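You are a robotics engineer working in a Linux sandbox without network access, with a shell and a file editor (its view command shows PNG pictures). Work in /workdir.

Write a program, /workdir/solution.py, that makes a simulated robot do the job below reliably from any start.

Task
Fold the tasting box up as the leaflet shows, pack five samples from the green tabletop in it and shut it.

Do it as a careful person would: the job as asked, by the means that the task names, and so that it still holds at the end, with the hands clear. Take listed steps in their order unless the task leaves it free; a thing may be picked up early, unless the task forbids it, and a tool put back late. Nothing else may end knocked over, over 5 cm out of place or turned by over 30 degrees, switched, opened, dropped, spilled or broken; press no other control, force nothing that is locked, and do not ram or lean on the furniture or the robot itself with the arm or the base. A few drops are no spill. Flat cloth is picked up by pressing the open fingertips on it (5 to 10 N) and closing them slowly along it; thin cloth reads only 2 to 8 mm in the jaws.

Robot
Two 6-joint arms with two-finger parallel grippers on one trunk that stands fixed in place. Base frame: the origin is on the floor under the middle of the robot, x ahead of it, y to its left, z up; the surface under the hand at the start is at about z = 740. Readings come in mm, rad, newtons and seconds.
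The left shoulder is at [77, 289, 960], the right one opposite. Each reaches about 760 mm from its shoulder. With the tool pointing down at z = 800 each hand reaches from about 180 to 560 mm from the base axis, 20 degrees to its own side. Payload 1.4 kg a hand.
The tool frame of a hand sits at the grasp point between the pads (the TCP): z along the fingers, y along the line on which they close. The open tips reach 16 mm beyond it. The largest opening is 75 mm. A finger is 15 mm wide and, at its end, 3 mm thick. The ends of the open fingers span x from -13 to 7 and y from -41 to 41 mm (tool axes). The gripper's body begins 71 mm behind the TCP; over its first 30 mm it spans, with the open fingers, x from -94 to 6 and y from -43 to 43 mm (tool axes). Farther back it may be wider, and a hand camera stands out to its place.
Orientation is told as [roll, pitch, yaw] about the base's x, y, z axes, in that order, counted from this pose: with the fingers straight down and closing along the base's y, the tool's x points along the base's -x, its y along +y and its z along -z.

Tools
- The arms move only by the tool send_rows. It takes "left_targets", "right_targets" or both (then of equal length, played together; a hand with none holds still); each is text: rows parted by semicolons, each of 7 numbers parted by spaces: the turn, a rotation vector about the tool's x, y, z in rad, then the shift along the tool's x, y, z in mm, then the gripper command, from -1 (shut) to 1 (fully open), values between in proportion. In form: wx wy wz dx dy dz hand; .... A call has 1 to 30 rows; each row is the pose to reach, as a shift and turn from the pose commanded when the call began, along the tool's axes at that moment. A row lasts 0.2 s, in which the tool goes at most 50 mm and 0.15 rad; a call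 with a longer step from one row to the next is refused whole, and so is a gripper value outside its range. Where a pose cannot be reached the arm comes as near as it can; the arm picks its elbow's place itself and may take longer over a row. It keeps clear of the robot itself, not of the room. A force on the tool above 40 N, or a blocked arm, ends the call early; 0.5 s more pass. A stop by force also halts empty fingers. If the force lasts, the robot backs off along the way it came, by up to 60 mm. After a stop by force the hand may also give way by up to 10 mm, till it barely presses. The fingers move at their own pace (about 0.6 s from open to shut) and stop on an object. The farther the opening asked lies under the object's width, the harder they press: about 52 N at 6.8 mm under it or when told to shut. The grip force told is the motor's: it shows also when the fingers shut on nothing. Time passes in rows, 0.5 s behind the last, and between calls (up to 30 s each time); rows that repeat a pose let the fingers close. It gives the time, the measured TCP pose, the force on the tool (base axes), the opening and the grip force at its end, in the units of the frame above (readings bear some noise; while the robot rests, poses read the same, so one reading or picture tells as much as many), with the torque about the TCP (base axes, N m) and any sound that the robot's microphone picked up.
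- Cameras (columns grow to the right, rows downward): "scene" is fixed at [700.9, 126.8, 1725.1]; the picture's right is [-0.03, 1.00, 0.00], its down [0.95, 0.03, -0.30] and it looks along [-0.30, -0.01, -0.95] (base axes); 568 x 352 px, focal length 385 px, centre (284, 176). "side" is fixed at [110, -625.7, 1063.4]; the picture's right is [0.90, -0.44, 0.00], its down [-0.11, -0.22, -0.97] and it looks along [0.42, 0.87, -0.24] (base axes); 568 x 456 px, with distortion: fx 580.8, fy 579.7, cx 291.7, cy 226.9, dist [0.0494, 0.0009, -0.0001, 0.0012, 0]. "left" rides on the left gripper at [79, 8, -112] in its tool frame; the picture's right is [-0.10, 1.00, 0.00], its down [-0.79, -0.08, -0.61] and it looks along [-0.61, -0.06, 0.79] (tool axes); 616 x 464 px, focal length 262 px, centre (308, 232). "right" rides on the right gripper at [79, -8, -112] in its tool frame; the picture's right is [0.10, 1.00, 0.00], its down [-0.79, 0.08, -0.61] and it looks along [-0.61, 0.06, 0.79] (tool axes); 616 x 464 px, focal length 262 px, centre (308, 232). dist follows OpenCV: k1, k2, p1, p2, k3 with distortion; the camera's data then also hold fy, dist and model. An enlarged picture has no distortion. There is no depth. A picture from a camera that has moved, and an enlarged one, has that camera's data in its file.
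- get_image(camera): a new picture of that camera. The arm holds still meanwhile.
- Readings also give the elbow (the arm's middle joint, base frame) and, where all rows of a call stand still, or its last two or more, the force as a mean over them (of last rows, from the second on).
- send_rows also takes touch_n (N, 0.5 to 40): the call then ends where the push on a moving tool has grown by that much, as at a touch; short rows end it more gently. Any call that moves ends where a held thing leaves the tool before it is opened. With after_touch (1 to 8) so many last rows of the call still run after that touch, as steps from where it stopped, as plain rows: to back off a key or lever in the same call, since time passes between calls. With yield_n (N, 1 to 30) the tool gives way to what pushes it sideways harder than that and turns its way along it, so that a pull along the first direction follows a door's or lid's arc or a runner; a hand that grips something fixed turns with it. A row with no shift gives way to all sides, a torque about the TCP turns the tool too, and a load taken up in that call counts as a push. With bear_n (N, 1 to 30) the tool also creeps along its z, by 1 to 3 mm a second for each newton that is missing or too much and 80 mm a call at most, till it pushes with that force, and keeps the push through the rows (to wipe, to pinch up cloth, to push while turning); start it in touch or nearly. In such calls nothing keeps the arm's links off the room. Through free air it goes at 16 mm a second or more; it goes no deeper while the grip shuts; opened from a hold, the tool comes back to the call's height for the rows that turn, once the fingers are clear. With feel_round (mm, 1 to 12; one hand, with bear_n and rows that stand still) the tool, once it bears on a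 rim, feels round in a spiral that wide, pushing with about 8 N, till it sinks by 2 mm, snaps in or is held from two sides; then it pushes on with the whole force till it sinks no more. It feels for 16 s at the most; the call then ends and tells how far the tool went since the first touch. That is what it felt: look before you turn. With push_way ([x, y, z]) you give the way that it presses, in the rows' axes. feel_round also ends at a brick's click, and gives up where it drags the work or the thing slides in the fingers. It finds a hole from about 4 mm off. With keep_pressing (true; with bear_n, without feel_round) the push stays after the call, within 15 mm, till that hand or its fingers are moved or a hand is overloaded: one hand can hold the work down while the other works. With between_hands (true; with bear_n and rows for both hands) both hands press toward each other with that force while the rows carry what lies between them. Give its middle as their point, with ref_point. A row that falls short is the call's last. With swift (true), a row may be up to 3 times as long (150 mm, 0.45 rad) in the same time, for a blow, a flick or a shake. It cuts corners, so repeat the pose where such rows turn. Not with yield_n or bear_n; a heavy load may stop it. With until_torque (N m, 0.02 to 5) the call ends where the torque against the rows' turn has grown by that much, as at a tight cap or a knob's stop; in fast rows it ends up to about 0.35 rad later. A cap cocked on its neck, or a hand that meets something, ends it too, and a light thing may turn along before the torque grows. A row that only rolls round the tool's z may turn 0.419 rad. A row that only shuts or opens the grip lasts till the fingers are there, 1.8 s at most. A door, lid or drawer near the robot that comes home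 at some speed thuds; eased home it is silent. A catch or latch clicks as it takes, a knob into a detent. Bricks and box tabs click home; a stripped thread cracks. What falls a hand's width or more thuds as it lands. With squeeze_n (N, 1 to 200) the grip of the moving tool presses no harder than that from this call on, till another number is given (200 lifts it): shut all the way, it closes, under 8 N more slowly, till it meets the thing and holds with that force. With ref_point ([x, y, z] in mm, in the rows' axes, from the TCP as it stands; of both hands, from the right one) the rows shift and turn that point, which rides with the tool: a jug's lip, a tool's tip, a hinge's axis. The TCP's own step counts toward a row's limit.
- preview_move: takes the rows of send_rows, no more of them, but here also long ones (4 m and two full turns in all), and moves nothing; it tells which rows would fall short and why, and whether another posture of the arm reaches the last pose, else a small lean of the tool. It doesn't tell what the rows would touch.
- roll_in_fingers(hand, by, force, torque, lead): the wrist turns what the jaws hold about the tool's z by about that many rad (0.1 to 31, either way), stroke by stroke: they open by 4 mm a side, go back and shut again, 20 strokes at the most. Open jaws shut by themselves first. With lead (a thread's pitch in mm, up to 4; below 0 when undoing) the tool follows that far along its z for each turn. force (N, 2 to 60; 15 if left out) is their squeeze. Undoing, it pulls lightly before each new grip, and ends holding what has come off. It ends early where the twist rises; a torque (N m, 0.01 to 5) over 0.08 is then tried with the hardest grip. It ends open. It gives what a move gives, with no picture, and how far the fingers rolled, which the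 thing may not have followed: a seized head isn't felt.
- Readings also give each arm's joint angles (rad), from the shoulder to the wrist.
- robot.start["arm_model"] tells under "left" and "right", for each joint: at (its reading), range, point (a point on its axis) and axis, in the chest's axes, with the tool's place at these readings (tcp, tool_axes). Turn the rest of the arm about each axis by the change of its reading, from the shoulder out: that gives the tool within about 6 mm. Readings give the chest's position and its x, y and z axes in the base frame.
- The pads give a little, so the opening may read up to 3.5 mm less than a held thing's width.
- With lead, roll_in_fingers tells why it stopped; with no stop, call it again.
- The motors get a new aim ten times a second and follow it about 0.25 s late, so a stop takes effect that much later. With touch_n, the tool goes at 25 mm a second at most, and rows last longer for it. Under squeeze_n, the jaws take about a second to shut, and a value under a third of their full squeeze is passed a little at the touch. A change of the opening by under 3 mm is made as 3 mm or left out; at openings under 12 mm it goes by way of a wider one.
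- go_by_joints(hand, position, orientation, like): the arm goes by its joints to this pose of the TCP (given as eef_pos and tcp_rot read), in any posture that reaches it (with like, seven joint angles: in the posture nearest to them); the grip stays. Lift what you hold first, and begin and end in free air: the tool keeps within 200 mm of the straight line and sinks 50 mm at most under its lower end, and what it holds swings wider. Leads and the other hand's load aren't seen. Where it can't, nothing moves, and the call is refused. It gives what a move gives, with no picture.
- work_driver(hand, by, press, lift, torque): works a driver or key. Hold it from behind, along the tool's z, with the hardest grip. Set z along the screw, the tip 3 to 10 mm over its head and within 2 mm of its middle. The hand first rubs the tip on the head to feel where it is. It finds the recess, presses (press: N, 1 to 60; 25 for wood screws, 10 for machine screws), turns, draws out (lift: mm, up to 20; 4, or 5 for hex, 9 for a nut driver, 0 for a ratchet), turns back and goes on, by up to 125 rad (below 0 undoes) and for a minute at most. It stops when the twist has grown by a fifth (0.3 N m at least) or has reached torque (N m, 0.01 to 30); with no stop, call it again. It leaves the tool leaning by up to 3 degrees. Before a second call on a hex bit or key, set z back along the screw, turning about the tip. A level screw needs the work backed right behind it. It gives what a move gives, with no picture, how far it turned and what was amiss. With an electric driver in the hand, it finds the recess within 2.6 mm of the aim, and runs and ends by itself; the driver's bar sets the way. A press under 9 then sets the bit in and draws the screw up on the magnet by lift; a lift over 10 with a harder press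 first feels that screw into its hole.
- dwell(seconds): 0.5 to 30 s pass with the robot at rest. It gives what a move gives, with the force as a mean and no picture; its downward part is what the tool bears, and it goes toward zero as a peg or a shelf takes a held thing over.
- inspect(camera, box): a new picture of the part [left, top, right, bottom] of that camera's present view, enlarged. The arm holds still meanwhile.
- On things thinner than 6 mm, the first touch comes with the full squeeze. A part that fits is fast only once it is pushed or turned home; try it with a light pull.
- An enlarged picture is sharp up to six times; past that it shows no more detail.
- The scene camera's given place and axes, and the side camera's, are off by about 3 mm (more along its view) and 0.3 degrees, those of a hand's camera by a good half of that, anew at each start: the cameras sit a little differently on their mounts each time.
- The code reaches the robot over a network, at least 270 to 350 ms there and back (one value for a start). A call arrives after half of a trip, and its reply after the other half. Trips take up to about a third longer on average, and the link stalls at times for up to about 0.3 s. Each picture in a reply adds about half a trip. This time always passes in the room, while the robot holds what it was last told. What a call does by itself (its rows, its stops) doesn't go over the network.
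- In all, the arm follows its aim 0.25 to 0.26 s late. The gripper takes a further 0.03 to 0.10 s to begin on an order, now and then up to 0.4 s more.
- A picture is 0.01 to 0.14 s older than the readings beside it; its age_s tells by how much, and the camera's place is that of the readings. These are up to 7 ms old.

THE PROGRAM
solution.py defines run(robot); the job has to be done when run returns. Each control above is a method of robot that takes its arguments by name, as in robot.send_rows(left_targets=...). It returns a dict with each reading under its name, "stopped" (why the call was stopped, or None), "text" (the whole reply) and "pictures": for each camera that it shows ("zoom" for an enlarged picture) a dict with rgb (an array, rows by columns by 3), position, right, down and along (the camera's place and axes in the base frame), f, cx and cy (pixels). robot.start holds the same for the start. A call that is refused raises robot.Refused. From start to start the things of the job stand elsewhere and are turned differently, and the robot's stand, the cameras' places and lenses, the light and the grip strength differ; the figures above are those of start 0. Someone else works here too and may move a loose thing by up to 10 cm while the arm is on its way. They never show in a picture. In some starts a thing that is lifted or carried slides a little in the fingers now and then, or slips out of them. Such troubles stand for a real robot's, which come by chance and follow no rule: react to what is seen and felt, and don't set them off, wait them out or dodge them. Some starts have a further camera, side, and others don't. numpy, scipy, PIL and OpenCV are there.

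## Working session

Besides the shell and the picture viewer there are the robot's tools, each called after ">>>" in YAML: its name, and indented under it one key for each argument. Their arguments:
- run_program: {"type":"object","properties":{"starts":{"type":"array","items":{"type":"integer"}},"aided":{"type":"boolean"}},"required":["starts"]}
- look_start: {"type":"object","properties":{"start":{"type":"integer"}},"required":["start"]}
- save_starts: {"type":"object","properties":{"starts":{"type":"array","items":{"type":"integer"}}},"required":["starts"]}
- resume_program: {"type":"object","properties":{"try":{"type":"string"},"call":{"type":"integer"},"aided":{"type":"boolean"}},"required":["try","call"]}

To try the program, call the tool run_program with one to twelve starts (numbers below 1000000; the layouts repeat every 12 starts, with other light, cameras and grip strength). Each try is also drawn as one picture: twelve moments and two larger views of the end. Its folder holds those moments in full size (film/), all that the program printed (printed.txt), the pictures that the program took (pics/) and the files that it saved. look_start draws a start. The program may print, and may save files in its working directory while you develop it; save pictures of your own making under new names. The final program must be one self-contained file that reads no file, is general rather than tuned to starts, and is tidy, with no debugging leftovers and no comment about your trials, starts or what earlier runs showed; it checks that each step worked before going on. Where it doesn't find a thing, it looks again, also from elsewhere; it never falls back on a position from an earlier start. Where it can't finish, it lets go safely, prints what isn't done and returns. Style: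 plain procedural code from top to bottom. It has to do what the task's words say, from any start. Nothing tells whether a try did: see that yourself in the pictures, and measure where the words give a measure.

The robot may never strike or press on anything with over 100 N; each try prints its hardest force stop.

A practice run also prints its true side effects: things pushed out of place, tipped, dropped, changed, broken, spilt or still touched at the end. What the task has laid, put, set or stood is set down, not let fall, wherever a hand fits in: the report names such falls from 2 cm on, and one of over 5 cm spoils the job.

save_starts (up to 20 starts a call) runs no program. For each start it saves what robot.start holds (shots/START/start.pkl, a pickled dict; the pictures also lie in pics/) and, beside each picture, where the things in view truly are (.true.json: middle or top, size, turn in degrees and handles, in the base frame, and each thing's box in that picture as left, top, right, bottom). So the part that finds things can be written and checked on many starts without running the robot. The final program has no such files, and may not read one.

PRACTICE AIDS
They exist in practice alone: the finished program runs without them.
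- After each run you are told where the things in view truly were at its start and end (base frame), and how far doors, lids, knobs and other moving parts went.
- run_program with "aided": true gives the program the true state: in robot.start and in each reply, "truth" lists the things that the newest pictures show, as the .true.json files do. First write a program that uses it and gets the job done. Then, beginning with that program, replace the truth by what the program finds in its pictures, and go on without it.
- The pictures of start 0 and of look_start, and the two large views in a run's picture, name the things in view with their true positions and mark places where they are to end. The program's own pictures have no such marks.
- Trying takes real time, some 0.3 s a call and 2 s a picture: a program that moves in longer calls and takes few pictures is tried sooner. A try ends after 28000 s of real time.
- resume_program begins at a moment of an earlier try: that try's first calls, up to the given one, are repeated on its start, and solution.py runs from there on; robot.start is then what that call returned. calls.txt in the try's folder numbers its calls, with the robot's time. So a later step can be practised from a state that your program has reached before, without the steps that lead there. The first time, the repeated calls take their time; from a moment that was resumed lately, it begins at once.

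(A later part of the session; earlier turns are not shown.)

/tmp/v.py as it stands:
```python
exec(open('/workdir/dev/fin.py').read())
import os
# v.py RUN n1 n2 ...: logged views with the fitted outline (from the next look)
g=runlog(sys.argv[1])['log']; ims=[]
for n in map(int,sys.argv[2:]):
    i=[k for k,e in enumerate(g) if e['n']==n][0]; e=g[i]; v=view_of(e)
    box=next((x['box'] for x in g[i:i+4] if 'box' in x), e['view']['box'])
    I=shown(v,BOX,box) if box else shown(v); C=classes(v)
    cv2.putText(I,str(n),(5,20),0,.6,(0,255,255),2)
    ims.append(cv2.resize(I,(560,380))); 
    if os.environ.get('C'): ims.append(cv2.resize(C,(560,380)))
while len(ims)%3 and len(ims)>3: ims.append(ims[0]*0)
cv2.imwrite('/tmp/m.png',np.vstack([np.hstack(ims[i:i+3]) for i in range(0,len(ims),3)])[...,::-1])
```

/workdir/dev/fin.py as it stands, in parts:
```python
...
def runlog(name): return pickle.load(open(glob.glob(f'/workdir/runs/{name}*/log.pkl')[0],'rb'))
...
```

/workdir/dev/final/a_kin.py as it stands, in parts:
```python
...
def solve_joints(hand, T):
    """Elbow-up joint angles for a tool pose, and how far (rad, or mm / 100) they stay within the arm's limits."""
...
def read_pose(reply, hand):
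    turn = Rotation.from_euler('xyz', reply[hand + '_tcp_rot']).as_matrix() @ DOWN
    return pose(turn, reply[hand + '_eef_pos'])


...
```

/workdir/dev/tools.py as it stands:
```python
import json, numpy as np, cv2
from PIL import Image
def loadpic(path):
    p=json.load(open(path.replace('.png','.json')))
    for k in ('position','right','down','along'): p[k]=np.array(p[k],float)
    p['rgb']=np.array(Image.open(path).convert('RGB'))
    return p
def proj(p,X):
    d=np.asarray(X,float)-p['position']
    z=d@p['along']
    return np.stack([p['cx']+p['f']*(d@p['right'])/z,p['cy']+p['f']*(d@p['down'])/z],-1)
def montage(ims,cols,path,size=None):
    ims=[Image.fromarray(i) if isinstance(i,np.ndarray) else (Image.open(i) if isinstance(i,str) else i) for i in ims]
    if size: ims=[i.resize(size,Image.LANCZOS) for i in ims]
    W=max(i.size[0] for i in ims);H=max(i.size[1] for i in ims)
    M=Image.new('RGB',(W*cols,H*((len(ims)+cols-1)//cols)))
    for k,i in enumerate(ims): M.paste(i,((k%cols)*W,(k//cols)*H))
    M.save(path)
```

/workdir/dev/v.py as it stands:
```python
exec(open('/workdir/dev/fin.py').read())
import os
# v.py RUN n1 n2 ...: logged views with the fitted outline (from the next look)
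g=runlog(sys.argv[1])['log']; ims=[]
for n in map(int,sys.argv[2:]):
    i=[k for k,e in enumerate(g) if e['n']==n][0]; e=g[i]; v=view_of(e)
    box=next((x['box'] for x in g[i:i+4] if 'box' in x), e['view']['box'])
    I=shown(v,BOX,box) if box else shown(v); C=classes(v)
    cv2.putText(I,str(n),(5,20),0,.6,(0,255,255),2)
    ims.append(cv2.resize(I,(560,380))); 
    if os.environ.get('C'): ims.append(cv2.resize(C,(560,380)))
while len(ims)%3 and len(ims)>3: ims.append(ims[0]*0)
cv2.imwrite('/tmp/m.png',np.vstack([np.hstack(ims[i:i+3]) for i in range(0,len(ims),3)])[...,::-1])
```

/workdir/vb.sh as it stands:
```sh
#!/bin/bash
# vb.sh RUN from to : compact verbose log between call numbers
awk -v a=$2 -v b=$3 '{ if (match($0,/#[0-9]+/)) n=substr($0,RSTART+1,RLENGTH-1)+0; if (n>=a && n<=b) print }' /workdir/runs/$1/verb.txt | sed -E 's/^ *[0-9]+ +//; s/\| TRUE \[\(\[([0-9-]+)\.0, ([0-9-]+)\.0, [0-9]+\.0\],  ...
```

```bash
cd /workdir
W=150 ./vb.sh 068_start209 67 330 | grep -v "rock_side\|crease_side\|regain" | cut -c1-150 | head -90
```

```text
==== #67 raise_sides
place x=415 y=150 yaw=20 room 116
#68 slide l[-26 34 68] e[-6 -1 -2] F[-10 7 0] w0 N36 
#70 look l moved 0: x=530 y=31 yaw=20 
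#72 slide l[-20 34 69] e[0 -1 -1] F[-1 -1 -2] w0 N36 
#74 look l moved 8: x=422 y=145 yaw=14 
#75 raise_side l[113 9 66] e[-1 -1 0] F[-14 4 0] w75 N0 
#77 look l moved 1: fs=6 x=423 y=145 yaw=14 
#82 raise_side l[115 11 65] e[1 1 -1] F[-1 0 -2] w75 N0 
#84 look l moved 1: fs=6 x=422 y=145 yaw=14 
#91 raise_side l[116 9 63] e[2 -1 -3] F[13 -3 0] w75 N0 
#93 look l moved 11: fs=12 x=411 y=142 yaw=13 
#100 raise_side l[119 11 63] e[5 1 -3] F[10 -3 -2] w75 N0 
#102 look l moved 6: fs=25 x=405 y=141 yaw=13 
#109 raise_side l[113 11 64] e[-1 1 -2] F[4 -2 -1] w75 N0 
#111 look l moved 6: fs=37 x=400 y=137 yaw=12 
#115 raise_side l[113 8 66] e[-1 -2 0] F[-13 3 -1] w74.7 N0 
#117 look l moved 4: fs=49 x=397 y=136 yaw=11 
#121 raise_side l[113 9 63] e[-1 -1 -3] F[-11 2 0] w75 N0 
#123 look l moved 6: fs=69 x=392 y=133 yaw=10 
#125 send_rows STOP stopped in row 17 (left hand): FORCE
#126 let_go l[54 11 107] e[3 1 -3] F[0 1 -4] w60 N0 
#129 let_go l[35 10 148] e[3 1 -3] F[0 1 -4] w75 N0 
#130 send_rows {'heard': 'thud'}
#134 persist r[-221 -582 195] e[0 1 0] F[-7 4 -3] w75 N0 
#135 look moved 251: fs=88 x=146 y=82 yaw=12 
place fs=88 x=410 y=150 yaw=12 room 125
#136 slide l[81 20 75] e[101 -15 5] F[-2 4 2] w0 N40 
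#140 let_go l[76 13 109] e[96 -22 -1] F[1 1 -2] w21.9 N0 
#141 slide l[212 365 196] e[-1 3 1] F[-5 -6 -3] w74.7 N0 r[16 -577 196] e[1 0 1] F[-4 3 -2] w75 N0 
#142 look l moved 0: fs=89 x=147 y=82 yaw=12 
#145 slide l[-19 36 70] e[1 1 0] F[0 -1 -3] w74.7 N0 
#149 let_go l[-16 35 113] e[4 0 -2] F[-1 0 -3] w74.7 N0 
#150 slide l[-59 351 194] e[0 1 -1] F[6 3 3] w74.7 N0 r[-254 -590 196] e[4 0 1] F[-3 2 -1] w75 N0 
#151 look l moved 272: fs=88 x=147 y=82 yaw=11 
place fs=88 x=405 y=140 yaw=11 room 118
#152 slide l[79 20 75] e[99 -15 5] F[-2 4 2] w0 N37 
#156 let_go l[73 16 111] e[93 -19 1] F[1 2 -3] w21.9 N0 
#157 slide l[207 366 195] e[-2 2 0] F[-6 -5 -3] w75 N0 r[24 -578 196] e[4 0 1] F[-4 2 0] w75 N0 
#158 look l moved 0: fs=88 x=147 y=82 yaw=12 
#161 slide l[-17 36 70] e[3 1 0] F[-2 0 -5] w75 N0 
#165 let_go l[-15 35 114] e[5 0 -1] F[0 0 -3] w75 N0 
#166 slide l[-55 358 193] e[0 0 -2] F[6 4 2] w75 N0 r[-240 -584 196] e[5 -1 1] F[-2 2 0] w75 N0 
#167 look l moved 265: fs=88 x=146 y=83 yaw=11 
place fs=88 x=405 y=140 yaw=11 room 118
#168 slide l[80 20 75] e[100 -15 5] F[-2 3 2] w0 N39 
#172 let_go l[75 14 109] e[95 -21 -1] F[1 2 -2] w21.9 N0 
#173 slide l[207 366 195] e[-2 2 0] F[-6 -4 -2] w74.7 N0 r[26 -579 196] e[5 -1 1] F[-1 1 -1] w75 N0 
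#174 look l moved 0: fs=88 x=146 y=83 yaw=12 
#177 slide l[-17 39 70] e[3 4 0] F[-1 2 -3] w74.7 N0 
#181 let_go l[-14 36 113] e[6 1 -2] F[-1 0 -3] w74.7 N0 
#182 slide l[-56 358 193] e[0 1 -2] F[6 4 2] w74.7 N0 r[-239 -584 196] e[6 -1 1] F[-1 1 0] w75 N0 
#183 look l moved 265: fs=88 x=146 y=83 yaw=11 
place fs=88 x=405 y=140 yaw=11 room 118
#184 slide l[80 21 75] e[100 -14 5] F[-1 4 2] w0 N38 
#186 look l moved 14: fs=89 x=132 y=80 yaw=12 
#188 slide l[-17 37 70] e[3 2 0] F[0 0 -4] w0 N38 
#192 let_go l[-14 35 114] e[6 0 -1] F[-1 0 -3] w21.9 N0 
#193 slide l[-57 359 194] e[-1 1 -1] F[6 4 1] w75 N0 r[-237 -584 196] e[6 0 1] F[-1 0 0] w75 N0 
#194 look l moved 265: fs=88 x=147 y=83 yaw=11 
place fs=88 x=405 y=140 yaw=11 room 118
#195 slide l[79 20 75] e[99 -15 5] F[-2 3 1] w0 N39 
#199 let_go l[75 14 110] e[95 -21 0] F[1 1 -2] w21.9 N0 
#200 slide l[205 367 195] e[-1 3 0] F[-5 -4 -2] w75 N0 r[30 -578 196] e[6 0 1] F[0 0 1] w75 N0 
#201 look l moved 0: fs=88 x=146 y=83 yaw=11 
#204 slide l[-18 37 70] e[2 2 0] F[-1 0 -3] w75 N0 
#208 let_go l[-15 34 113] e[5 -1 -2] F[0 -1 -4] w75 N0 
#209 slide l[-59 359 194] e[0 1 -1] F[7 4 2] w75 N0 r[-234 -586 195] e[6 -1 0] F[0 1 0] w75 N0 
#210 look l moved 265: fs=88 x=147 y=83 yaw=11 
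place fs=88 x=405 y=140 yaw=11 room 118
#211 slide l[80 21 74] e[100 -14 4] F[-1 4 1] w0 N39 
#214 look l moved 14: fs=88 x=133 y=80 yaw=12 
#216 slide l[-16 40 69] e[4 5 -1] F[-2 0 -3] w0 N39 
#220 let_go l[-13 37 114] e[7 2 -1] F[0 0 -2] w21.9 N0 
#221 slide l[-59 359 194] e[0 1 -1] F[6 4 2] w75 N0 r[-234 -585 195] e[6 0 0] F[0 0 0] w75 N0 
#222 look l moved 265: fs=88 x=147 y=83 yaw=11 
place fs=88 x=405 y=140 yaw=11 room 118
#223 slide l[80 21 75] e[100 -14 5] F[-2 2 2] w0 N34 
#225 look l moved 14: fs=88 x=133 y=80 yaw=11 
#227 slide l[-17 39 70] e[3 4 0] F[-1 0 -4] w0 N34 
#231 let_go l[-13 37 114] e[7 2 -1] F[0 0 -3] w21.9 N0 
#232 slide l[-61 358 194] e[-1 1 -1] F[6 5 2] w75 N0 r[-232 -586 195] e[5 0 0] F[0 -1 0] w75 N0 
#233 look l moved 264: fs=88 x=147 y=83 yaw=11 
place fs=88 x=405 y=140 yaw=11 room 118
#234 slide l[80 20 76] e[100 -15 6] F[0 1 2] w0 N39 
#237 look l moved 14: fs=89 x=133 y=80 yaw=11 
#239 slide l[-16 38 69] e[4 3 -1] F[0 0 -3] w0 N39 
#243 let_go l[-14 36 113] e[6 1 -2] F[0 0 -3] w21.9 N0 
#244 slide l[-61 358 194] e[0 1 -1] F[6 4 2] w74.7 N0 r[-231 -586 194] e[5 0 -1] F[0 0 0] w75 N0 
#245 look l moved 264: fs=88 x=147 y=83 yaw=10 
```

View /workdir/runs/068_start209/film.png

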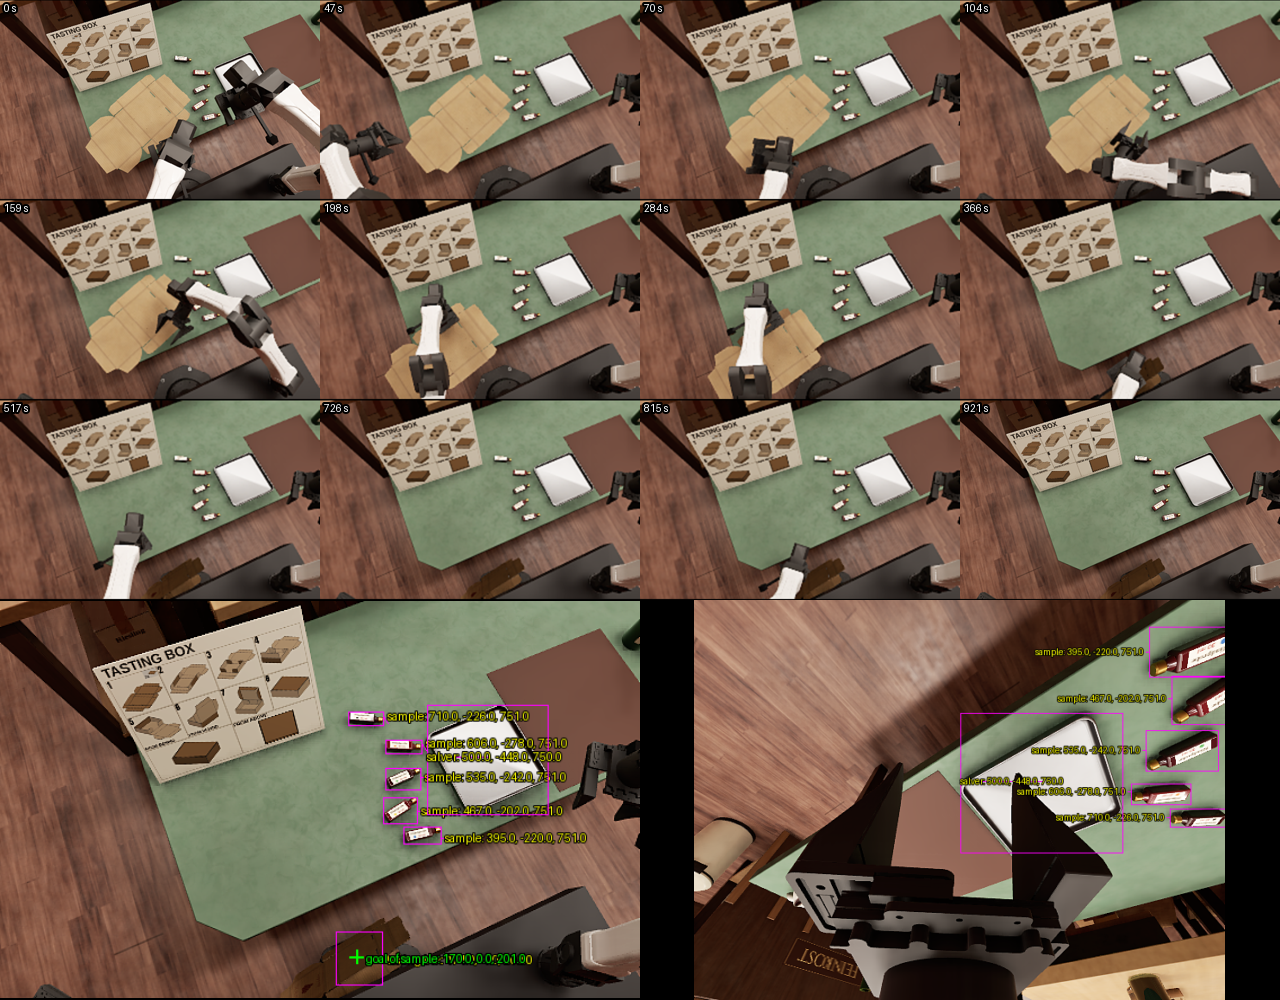

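```bash
cd /workdir && W=150 ./vb.sh 068_start209 118 131; grep -h "table edge" runs/068_start209/verb.txt; python3 dev/v.py 068_start209 123 127 128; grep -h -B2 "FORCE\|force on the tool" runs/068_start*/verb.txt | cut -c1-110 | grep -v "^--" | head -40
```

```text
#118 crease_side l[91 10 0] e[0 0 -3] F[-4 3 16] w74.7 N0 
#119 crease_side l[71 10 8] e[6 0 1] F[4 0 13] w27 N3 
#121 raise_side l[113 9 63] e[-1 -1 -3] F[-11 2 0] w75 N0 
#123 look l moved 6: fs=69 x=392 y=133 yaw=10 
#124 crease_side l[85 10 0] e[-1 0 -3] F[0 0 17] w75 N0 
#125 send_rows STOP stopped in row 17 (left hand): FORCE
#126 let_go l[54 11 107] e[3 1 -3] F[0 1 -4] w60 N0 
#129 let_go l[35 10 148] e[3 1 -3] F[0 1 -4] w75 N0 
#130 send_rows {'heard': 'thud'}
#130 regain l[39 7 191] e[7 -3 1] F[1 1 -3] w75 N0 
   4 table edge 342.0 left 316.0
 299 #126 look l moved 2: ns=49 x=456 y=99 yaw=17 
 304   #127 crease_side l[-93  10   1] e[-2  0 -2] F[-2 -2 16] w74.5 N0 
 304 #128 send_rows STOP stopped in row 21 (left hand): the force on the tool passed its limit at 40 N (the re
 330 #141 look l moved 0: ns=58 x=408 y=156 yaw=14 
 336   #142 crease_side l[-87  11   1] e[-1  1 -2] F[ 0 -1 16] w75.0 N0 
 336 #143 send_rows STOP stopped in row 22 (left hand): the force on the tool passed its limit at 40 N (the re
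 296   #126 rock_side l[115   8  -4] e[ 1 -2 -2] F[ 4 -1 20] w67.3 N15 
 298   #127 rock_side l[113   9   4] e[-1 -1 -1] F[ 6  0 17] w66.4 N10 
 298 #128 send_rows STOP stopped in row 6 (left hand): the force on the tool passed its limit at 40 N (the rea
 309 #123 look l moved 6: fs=69 x=392 y=133 yaw=10 
 316   #124 crease_side l[85 10  0] e[-1  0 -3] F[ 0  0 17] w75.0 N0 
 316 #125 send_rows STOP stopped in row 17 (left hand): the force on the tool passed its limit at 40 N (the re
 278 #108 look l moved 4: ns=69 x=506 y=182 yaw=0 
 284   #109 crease_side l[-88  10   0] e[-2  0 -3] F[ 3 -2 16] w74.8 N0 
 284 #110 send_rows STOP stopped in row 21 (left hand): the force on the tool passed its limit at 40 N (the re
 267 #110 look l moved 6: fs=19 x=313 y=50 yaw=-24 
 272   #111 rock_side l[112   9  -1] e[-2 -1 -2] F[-2  2  9] w74.9 N0 
 272 #112 send_rows STOP stopped in row 4 (left hand): the force on the tool passed its limit at 40 N (the rea
```

View /tmp/m.png

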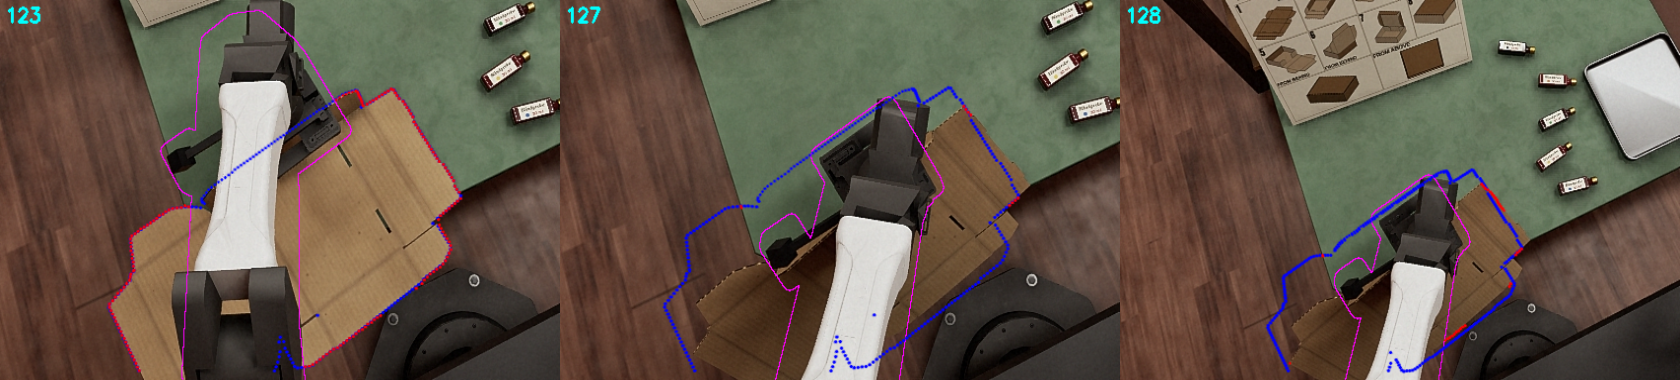

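```bash
cd /workdir && grep -h "table edge" runs/068_start203/verb.txt; W=150 ./vb.sh 068_start203 67 380 | grep  "look\|place\|STOP\|take_side\|UNRE" | cut -c1-70 | sed 's/look l moved//' | tr '\n' ';' | cut -c1-3800; echo; W=150 ./vb.sh 068_start203 150 180 | cut -c1-90
```

```text
   3 table edge 188.0 left 462.0
#70  0: fs=8 x=403 y=176 yaw=19 ;#77  1: fs=18 x=403 y=175 yaw=19 ;#86  17: fs=7 x=387 y=169 yaw=18 ;#95  11: fs=19 x=376 y=165 yaw=17 ;#104  8: fs=33 x=370 y=160 yaw=17 ;#110  3: fs=49 x=367 y=159 yaw=16 ;#116  7: fs=68 x=361 y=155 yaw=16 ;#122  2: fs=80 x=361 y=153 yaw=16 ;#125  0: ns=-2 fs=84 x=362 y=153 yaw=16 ;#133  2: ns=5 fs=84 x=360 y=152 yaw=16 ;#142  7: ns=18 fs=84 x=367 y=155 yaw=16 ;#151  15: ns=33 fs=83 x=381 y=159 yaw=17 ;#157  9: ns=32 fs=82 x=373 y=155 yaw=17 ;#163  8: ns=33 fs=82 x=366 y=151 yaw=17 ;#169  8: ns=32 fs=82 x=359 y=148 yaw=17 ;#175  6: ns=32 fs=83 x=353 y=146 yaw=18 ;place ns=32 fs=83 x=395 y=170 yaw=0 room 30;#176 take_side l[97 11 93] e[-5 11 23] F[-10 3 -1] w50.9 N0 ;#178  0: ns=30 fs=80 x=352 y=146 yaw=18 ;#182  19: ns=28 fs=80 x=378 y=162 yaw=3 ;#185  0: ns=33 fs=84 x=378 y=162 yaw=3 ;#191  14: ns=31 fs=83 x=364 y=158 yaw=3 ;#197  11: ns=30 fs=83 x=353 y=156 yaw=4 ;place ns=30 fs=83 x=395 y=170 yaw=0 room 30;#198 take_side l[95 6 90] e[-7 6 20] F[-8 4 -1] w50.6 N0 ;#200  0: ns=29 fs=80 x=353 y=156 yaw=4 ;#203 look moved 3: ns=29 fs=83 x=350 y=155 yaw=3 ;place ns=29 fs=83 x=395 y=170 yaw=0 room 30;#204 take_side l[95 5 88] e[-7 5 18] F[1 0 2] w49.9 N0 ;#206  0: ns=28 fs=81 x=351 y=155 yaw=3 ;#210  14: ns=27 fs=80 x=381 y=169 yaw=2 ;#213  1: ns=32 fs=83 x=381 y=169 yaw=2 ;#219  14: ns=30 fs=83 x=367 y=165 yaw=2 ;#225  13: ns=30 fs=83 x=354 y=162 yaw=3 ;place ns=30 fs=83 x=395 y=170 yaw=0 room 30;#226 take_side l[97 9 89] e[-5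 9 19] F[-9 4 0] w50.9 N0 ;#228  0: ns=28 fs=79 x=354 y=162 yaw=3 ;#232  16: ns=27 fs=80 x=382 y=161 yaw=2 ;#235  1: ns=32 fs=84 x=381 y=161 yaw=2 ;#241  14: ns=30 fs=83 x=367 y=158 yaw=3 ;#247  15: ns=30 fs=83 x=353 y=152 yaw=4 ;place ns=30 fs=83 x=395 y=170 yaw=0 room 30;#248 take_side l[96 5 89] e[-6 5 19] F[-6 4 0] w49.2 N0 ;#250  0: ns=29 fs=81 x=353 y=152 yaw=4 ;#254  13: ns=28 fs=80 x=383 y=166 yaw=2 ;#257  0: ns=32 fs=83 x=383 y=165 yaw=2 ;#263  13: ns=31 fs=84 x=370 y=163 yaw=2 ;#269  15: ns=31 fs=83 x=355 y=159 yaw=2 ;place ns=31 fs=83 x=395 y=170 yaw=0 room 30;#270 take_side l[98 9 92] e[-5 9 22] F[-9 3 0] w50.9 N0 ;#272  0: ns=29 fs=80 x=356 y=159 yaw=2 ;#276  15: ns=27 fs=80 x=382 y=163 yaw=2 ;#279  1: ns=32 fs=83 x=381 y=163 yaw=2 ;#285  13: ns=31 fs=83 x=368 y=160 yaw=2 ;#291  13: ns=30 fs=83 x=355 y=156 yaw=2 ;place ns=30 fs=83 x=395 y=170 yaw=0 room 30;#292 take_side l[95 7 93] e[-7 7 23] F[-6 3 0] w49.2 N0 ;#294  0: ns=28 fs=80 x=356 y=156 yaw=2 ;#298  16: ns=28 fs=80 x=381 y=163 yaw=2 ;#301  1: ns=32 fs=83 x=380 y=163 yaw=2 ;#307  15: ns=31 fs=83 x=367 y=159 yaw=3 ;#313  13: ns=31 fs=83 x=354 y=155 yaw=3 ;place ns=31 fs=83 x=395 y=170 yaw=0 room 30;#314 take_side l[95 6 90] e[-7 6 20] F[-9 3 0] w50.6 N0 ;#316  0: ns=29 fs=81 x=353 y=155 yaw=3 ;#320  12: ns=27 fs=80 x=385 y=162 yaw=2 ;#323  0: ns=33 fs=84 x=385 y=162 yaw=2 ;#329  14: ns=31 fs=83 x=371 y=159 yaw=3 ;#335  13: ns=31 fs=83 x=359 y=156 yaw=3 ;#341  8: ns=31 fs=83 x=351 y=153 yaw=3 ;place ns=31 fs=83 x=395 y=170 yaw=0 room 30;#342 take_side l[97 7 91] e[-5 7 21] F[-9 3 -1] w50.9 N0 ;#344  0: ns=29 fs=80 x=351 y=153 yaw=3 ;#348  14: ns=27 fs=80 x=384 y=161 yaw=2 ;#351  1: ns=34 fs=84 x=383 y=161 yaw=2 ;#357  12: ns=31 fs=83 x=371 y=158 yaw=3 ;#363  16: ns=31 fs=83 x=356 y=153 yaw=3 ;place ns=31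 fs=83 x=395 y=170 yaw=0 room 30;#364 take_side l[99 7 90] e[-4 7 20] F[-10 5 -1] w50.9 N0 ;#366  0: ns=29 fs=80 x=356 y=153 yaw=3 ;#370  15: ns=28 fs=80 x=381 y=165 yaw=2 ;

#151 look l moved 15: ns=33 fs=83 x=381 y=159 yaw=17 
#152 rock_side l[-122 17 22] e[-13 7 20] F[1 0 4] w74.9 N0 
#153 rock_side l[-130 23 5] e[-23 13 6] F[-1 0 4] w42.2 N1 
#154 rock_side l[-132 22 15] e[-3 12 11] F[-4 3 6] w29.3 N9 
#155 raise_side l[-119 12 92] e[-5 2 26] F[-4 4 1] w74.9 N0 
#157 look l moved 9: ns=32 fs=82 x=373 y=155 yaw=17 
#158 rock_side l[-124 16 22] e[-14 6 20] F[1 1 3] w74.9 N0 
#159 rock_side l[-128 22 4] e[-21 12 5] F[-1 -1 5] w45.1 N0 
#160 rock_side l[-130 21 15] e[-4 11 11] F[-3 3 6] w29 N10 
#161 raise_side l[-120 9 92] e[-6 -1 26] F[-5 4 0] w74.9 N0 
#163 look l moved 8: ns=33 fs=82 x=366 y=151 yaw=17 
#164 rock_side l[-123 16 22] e[-13 6 20] F[2 0 4] w74.9 N0 
#165 rock_side l[-128 23 5] e[-22 13 6] F[-2 2 4] w46.3 N0 
#166 rock_side l[-130 21 16] e[-3 11 12] F[-3 3 5] w28.1 N9 
#167 raise_side l[-120 11 92] e[-6 1 26] F[-5 4 0] w74.9 N0 
#169 look l moved 8: ns=32 fs=82 x=359 y=148 yaw=17 
#170 rock_side l[-124 16 22] e[-14 6 20] F[0 0 3] w74.9 N0 
#171 rock_side l[-127 21 5] e[-21 11 6] F[0 0 3] w45.6 N0 
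#172 rock_side l[-129 20 15] e[-3 10 11] F[-4 3 6] w28.8 N8 
#173 raise_side l[-119 9 91] e[-5 -1 25] F[-4 5 0] w74.6 N0 
#175 look l moved 6: ns=32 fs=83 x=353 y=146 yaw=18 
place ns=32 fs=83 x=395 y=170 yaw=0 room 30
#176 take_side l[97 11 93] e[-5 11 23] F[-10 3 -1] w50.9 N0 
#178 look l moved 0: ns=30 fs=80 x=352 y=146 yaw=18 
#179 pinch l[92 11 45] e[-4 11 30] F[9 -1 2] w1.9 N56 
#180 carry l[93 6 97] e[-3 6 22] F[-2 0 -3] w39.8 N0 
```

```bash
cd /workdir && W=220 ./vb.sh 068_start203 139 152; python3 - <<'E'
exec(open('/workdir/dev/fin.py').read())
g=runlog('068_start203')['log']
for e in g:
    if 143<=e['n']<=150 and e['call']=='send_rows':
        r=e['r']; T=read_pose(r,L); c=e['arm'][L][0]; q,m=solve_joints(L,T); qc,mc=solve_joints(L,c)
        print(e['n'],r['t'],(c[:3,3]-T[:3,3]).round(),qc-q,'m %.2f %.2f'%(m,mc),np.array(r['left_joint angles']),[k for k in r if k not in g[100]['r']])
E
grep -n "^14[3-9]\|^ *14[3-9]" runs/068_start203/calls.txt | cut -c1-200
```

```text
#139 rock_side l[-110 10 15] e[-8 0 2] F[-3 -1 16] w46.8 N16 
#140 raise_side l[-114 12 63] e[0 2 -3] F[-4 3 0] w74.6 N0 
#142 look l moved 7: ns=18 fs=84 x=367 y=155 yaw=16 
#143 rock_side l[-116 12 0] e[-1 2 -2] F[0 -3 8] w74.4 N0 
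#144 rock_side l[-114 12 -2] e[-3 2 0] F[-6 -1 25] w64.6 N15 
#145 rock_side l[-114 12 5] e[-1 2 0] F[-4 0 19] w60.5 N10 
#146 rock_side l[-113 11 9] e[-4 1 0] F[-4 0 18] w50.4 N4 
#147 rock_side l[-108 11 18] e[-5 1 6] F[-6 0 7] w36 N8 
#148 rock_side l[-105 10 22] e[-9 0 12] F[-6 0 9] w34.8 N10 
#149 raise_side l[-122 10 90] e[-8 0 24] F[-4 2 -2] w74.9 N0 
#151 look l moved 15: ns=33 fs=83 x=381 y=159 yaw=17 
#152 rock_side l[-122 17 22] e[-13 7 20] F[1 0 4] w74.9 N0 
143 367.1 [ -5.   4. -10.] [-0.    0.03  0.01 -0.03 -0.01  0.01] m 0.77 0.76 [ 0.81  0.45  0.    2.28  0.4   1.57 -0.47] []
144 370.0 [-14.   4. -25.] [-0.01  0.08  0.03 -0.07 -0.07 -0.02] m 0.78 0.75 [ 0.81  0.46  0.    2.27  0.4   1.57 -0.47] ['left_mean force', 'right_mean force']
145 373.0 [ -8.  -1. -22.] [-0.01  0.07  0.02 -0.06 -0.05 -0.03] m 0.91 0.89 [ 0.69  0.52  0.    2.15  0.58  1.4  -0.6 ] []
146 375.0 [  9.  -1. -27.] [-0.01  0.07  0.01 -0.11 -0.   -0.04] m 0.80 0.91 [ 0.62  0.6   0.    2.02  0.74  1.28 -0.7 ] []
147 377.6 [ 13.  -1. -38.] [-0.02  0.1  -0.01 -0.12 -0.   -0.06] m 0.63 0.75 [ 0.55  0.68  0.    1.89  0.9   1.2  -0.79] []
148 380.3 [ 16.   0. -46.] [-0.01  0.11 -0.03 -0.13  0.01 -0.07] m 0.44 0.57 [ 0.49  0.81  0.    1.73  1.09  1.11 -0.9 ] []
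149 384.4 [ 11.   3. -25.] [-0.02  0.04  0.06 -0.14  0.02 -0.05] m 0.70 0.83 [ 0.8   0.24  0.    2.1   0.84  1.53 -0.46] ['left_mean force', 'right_mean force']
143:143 367.1 s send_rows
144:144 370.0 s send_rows
145:145 373.0 s send_rows
146:146 375.0 s send_rows
147:147 377.6 s send_rows
148:148 380.3 s send_rows
149:149 384.4 s send_rows
```

```bash
cd /workdir; wc -l dev/final/*.py; cat dev/final/d_motion.py
```

```text
  182 dev/final/a_kin.py
   97 dev/final/b_box.py
  208 dev/final/c_vision.py
  221 dev/final/d_motion.py
  271 dev/final/e_look.py
  512 dev/final/f_fold.py
  178 dev/final/g_lid.py
  471 dev/final/h_pack.py
   46 dev/final/i_run.py
 2186 total
# ---------------------------------------------------------------- moving
# Rows are queued for each arm and then played together. Each command lies beyond the pose that is wanted
# by what the joints' friction and the wanted push will take up in the soft joints.

STIFFNESS = np.array([80, 80, 80, 10, 10, 10.0])
FRICTION = np.array([5, 7.3, 7.2, 9, 9.3, 10.8]) / 1000
FRICTION_PER_LOAD, SAG_PER_LOAD = 0.11, np.array([0, 0, 0.05, 0.02, 0, 0])
CORNERS = np.vstack(hand_parts(75))


class Halted(Stuck):
    """A move that ended early or cannot be made."""


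def begin(robot):
    S.robot, S.reply, S.arm, S.heard, S.grip, S.picked = robot, robot.start, {}, '', None, None
    for hand in SIGN:
        command = read_pose(robot.start, hand)
        S.arm[hand] = SimpleNamespace(command=command, errors=USUAL_ERRORS, width=75.0,
                                      mount=inv(command) @ camera_pose(robot.start['pictures'][hand]))
        forget_rows(hand)
        S.arm[hand].lost = False


def forget_rows(hand):
    arm = S.arm[hand]
    arm.command = read_pose(S.reply, hand)
    arm.aim, arm.joints, arm.rows, arm.lost = here(hand), joints_now(hand)[0], [], True
    arm.push, arm.slip, arm.trim = np.zeros(6), np.zeros(6), np.zeros(3)


def joints_now(hand):
    """The joint readings, and the way each motor pulls (-1 to 1)."""
    q = solve_joints(hand, read_pose(S.reply, hand))[0]
    return q, np.tanh((solve_joints(hand, S.arm[hand].command)[0] - q) / 0.005)


def here(hand):
    return true_tool(hand, *joints_now(hand))


def opening(hand):
    return S.reply[hand + '_gripper_width']


def room_behind(T):
    """How far a hand in this pose stays ahead of the robot's trunk."""
    x, _, z = apply(T, CORNERS).T
    return (x - np.interp(z, (820, 875, 910), (174, 166, 129))).min()


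def reachable(hand, T, margin=0.03):
    q, spare = joints_for(hand, T)
    return spare > margin and room_behind(chain(hand, q)[0]) > 100 * margin


def wrench(T, force, point):
    """A force at a point (both in the base frame) as force and torque at the TCP of pose T."""
    return np.r_[force, np.cross(point - T[:3, 3], force)]


def glide(hand, T=None, mm=30, rad=0.13, push=None, width=None, rows=1, at=TIP):
    """Queues a straight move of the tool's point `at`, in steps of mm and rad, building up a force there or a wrench."""
    arm = S.arm[hand]
    T = arm.aim if T is None else T
    push = np.zeros(6) if push is None else wrench(T, push, apply(T, at)) if len(push) == 3 else push
    arm.width = arm.width if width is None else width
    count = max(rows, steps(arm.aim, T, mm, rad))
    for part in np.arange(1, count + 1) / count:
        q, margin = joints_for(hand, shift(arm.trim) @ blend(arm.aim, T, part, at))
        if margin < -0.02:
            raise Halted(f'the {hand} hand cannot reach there')
        arm.slip, arm.joints = np.clip(arm.slip + (q - arm.joints) / 0.004, -1, 1), q
        torques, weight = jacobian(hand, q).T @ (arm.push + (push - arm.push) * part) / 1000, weight_torques(hand, q)
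        friction = FRICTION + FRICTION_PER_LOAD * np.abs(weight - torques) / STIFFNESS - arm.errors[12:18] / 1000
        command = chain(hand, q + friction * arm.slip + (torques - SAG_PER_LOAD * weight) / STIFFNESS)[0]
        last, command = last_row(hand), shift(max(0, -room_behind(command)), 0, 0) @ command
        pieces = steps(last, command, 48, 0.145)
        arm.rows += [(blend(last, command, (k + 1) / pieces), arm.width) for k in range(pieces)]
    arm.aim, arm.push = T, push


def last_row(hand):
    arm = S.arm[hand]
    return arm.rows[-1][0] if arm.rows else arm.command


def wait(hand, count, width=None):
    arm = S.arm[hand]
    arm.width = arm.width if width is None else width
    arm.rows += [(last_row(hand), arm.width)] * count


def together():
    """Makes the rows that are queued next begin at the same time for both hands."""
    count = max(len(arm.rows) for arm in S.arm.values())
    for hand, arm in S.arm.items():
        wait(hand, count - len(arm.rows))


def play(squeeze=None):
    """Sends all queued rows."""
    while any(arm.rows for arm in S.arm.values()):
        arms = {hand: arm for hand, arm in S.arm.items() if arm.rows}
        count, call = min(30, max(len(arm.rows) for arm in arms.values())), {}
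        for hand, arm in arms.items():
            rows, arm.rows = (arm.rows + arm.rows[-1:] * count)[:count], arm.rows[count:]
            moves = [(inv(arm.command) @ T, np.clip(width / 37.5 - 1, -1, 1)) for T, width in rows]
            call[hand + '_targets'] = ';'.join(' '.join(f'{x:.5f}' for x in (*turn_vector(T), *T[:3, 3], grip))
                                               for T, grip in moves)
            arm.command = rows[-1][0]
        S.reply = S.robot.send_rows(**call, **({'squeeze_n': squeeze} if squeeze else {}))
        S.heard += str(S.reply.get('heard', ''))
        if S.reply['stopped'] or any('out of reach' in key for key in S.reply):
            for hand in S.arm if S.reply['stopped'] else arms:
                forget_rows(hand)
            raise Halted(S.reply['stopped'] or 'a pose was out of reach')


def dwell(seconds):
    play()
    S.reply = S.robot.dwell(seconds=seconds)


def settle(hand, mm=2.5):
    """In free air: trims the commands till the readings show the fingertips at their aim."""
    arm = S.arm[hand]
    for _ in range(4):
        wait(hand, 2)
        play()
        miss = apply(arm.aim, TIP) - apply(here(hand), TIP)
        if np.linalg.norm(miss) < mm or joints_for(hand, shift(arm.trim + miss) @ arm.aim)[1] < 0.01:
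            return
        arm.trim = arm.trim + 0.7 * miss
        glide(hand)


def tip_height(T):
    return apply(T, TIP)[2] - TABLE


def rise(hand, height, mm=25):
    """Queues a move straight up, or as far up as the arm gets, till the fingertips are that high."""
    start = S.arm[hand].aim
    for up in np.arange(height - tip_height(start), 0, -10):
        if joints_for(hand, shift(0, 0, up) @ start)[1] > 0.03:
            return glide(hand, shift(0, 0, up) @ start, mm)


def regain(hand):
    """After a halt the commanded pose is unknown: commands the present one anew."""
    arm = S.arm[hand]
    play()
    command = chain(hand, joints_for(hand, arm.aim)[0])[0]
    S.reply = S.robot.go_by_joints(hand=hand, position=command[:3, 3].tolist(),
                                   orientation=Rotation.from_matrix(command[:3, :3] @ DOWN).as_euler('xyz').tolist())
    arm.command, arm.slip, arm.lost = command, np.zeros(6), False


def swing(hand, T, width=None):
    """Queues a move by the joints, along which the fingertips sink no lower than on a straight line."""
    start = S.arm[hand].aim
    a, (b, margin) = joints_for(hand, start)[0], joints_for(hand, T)
    if margin < -0.02:
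        raise Halted(f'the {hand} hand cannot reach there')
    count = max(steps(start, T, 42, 0.135), int(np.abs(b - a).max() / 0.135) + 1)
    for part in np.arange(1, count + 1) / count:
        P = true_tool(hand, a + (b - a) * part)
        up = max(0, tip_height(start) * (1 - part) + tip_height(T) * part - tip_height(P))
        clear = shift(max(0, min(30, room_behind(start), room_behind(T)) - room_behind(P)), 0, up) @ P
        glide(hand, clear if joints_for(hand, clear)[1] > 0 else P, 50, 0.15, width=width)
    S.arm[hand].aim = T


def travel(hand, T, height=90, width=None):
    """Queues a move to T through free air, with the fingertips at least that high on the way."""
    rise(hand, height)
    S.arm[hand].trim = np.zeros(3)
    if S.arm[hand].lost:
        regain(hand)
    over = next((P for P in (shift(0, 0, up) @ T for up in np.arange(height - tip_height(T), 0, -10))
                 if joints_for(hand, P)[1] > 0.02), T)
    swing(hand, over, width)
    if over is not T:
        glide(hand, T)


def leaning(yaw, lean):
    """A tool that points down, turned by yaw, with its top leaning by (x, y) degrees."""
    return Rotation.from_rotvec([-lean[1], lean[0], 0], degrees=True).as_matrix() @ rot(Z, np.radians(yaw)) @ DOWN


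def tool(point, yaw=0, lean=(0, 0), at=TIP, frame=None):
    """The pose with the tool's point `at` on a point of the box's frame."""
    return (frame_of(S.box) if frame is None else frame) @ pose(leaning(yaw, lean), point) @ shift(-np.asarray(at))


def lean_to_reach(hand, pose_for, least=0):
    """The least lean toward the robot, in degrees, at which the hand reaches pose_for(lean) with some to spare."""
    return next((lean for lean in range(least, 46, 2) if reachable(hand, pose_for(lean), 0.06)), least)


def hovering(hand, T, by):
    """The pose T shifted by this vector, and leaning toward the arm's base as far as is needed to reach it."""
    tip = apply(T, TIP)
    axis = np.cross(tip - arm_base(hand), Z)

    def leant(lean):
        return shift(by) @ turn_about(tip, axis / np.linalg.norm(axis), lean) @ T

    return leant(lean_to_reach(hand, leant))


def way(*vector):
    """A vector along the box's axes, in the base frame."""
    return frame_of(S.box)[:3, :3] @ vector


def park(hand, height=190, out=0):
    s = SIGN[hand]
    travel(hand, tool((280, (480 + out) * s, 195), 40 * s, frame=shift(0, 0, TABLE)), height, 75)
```

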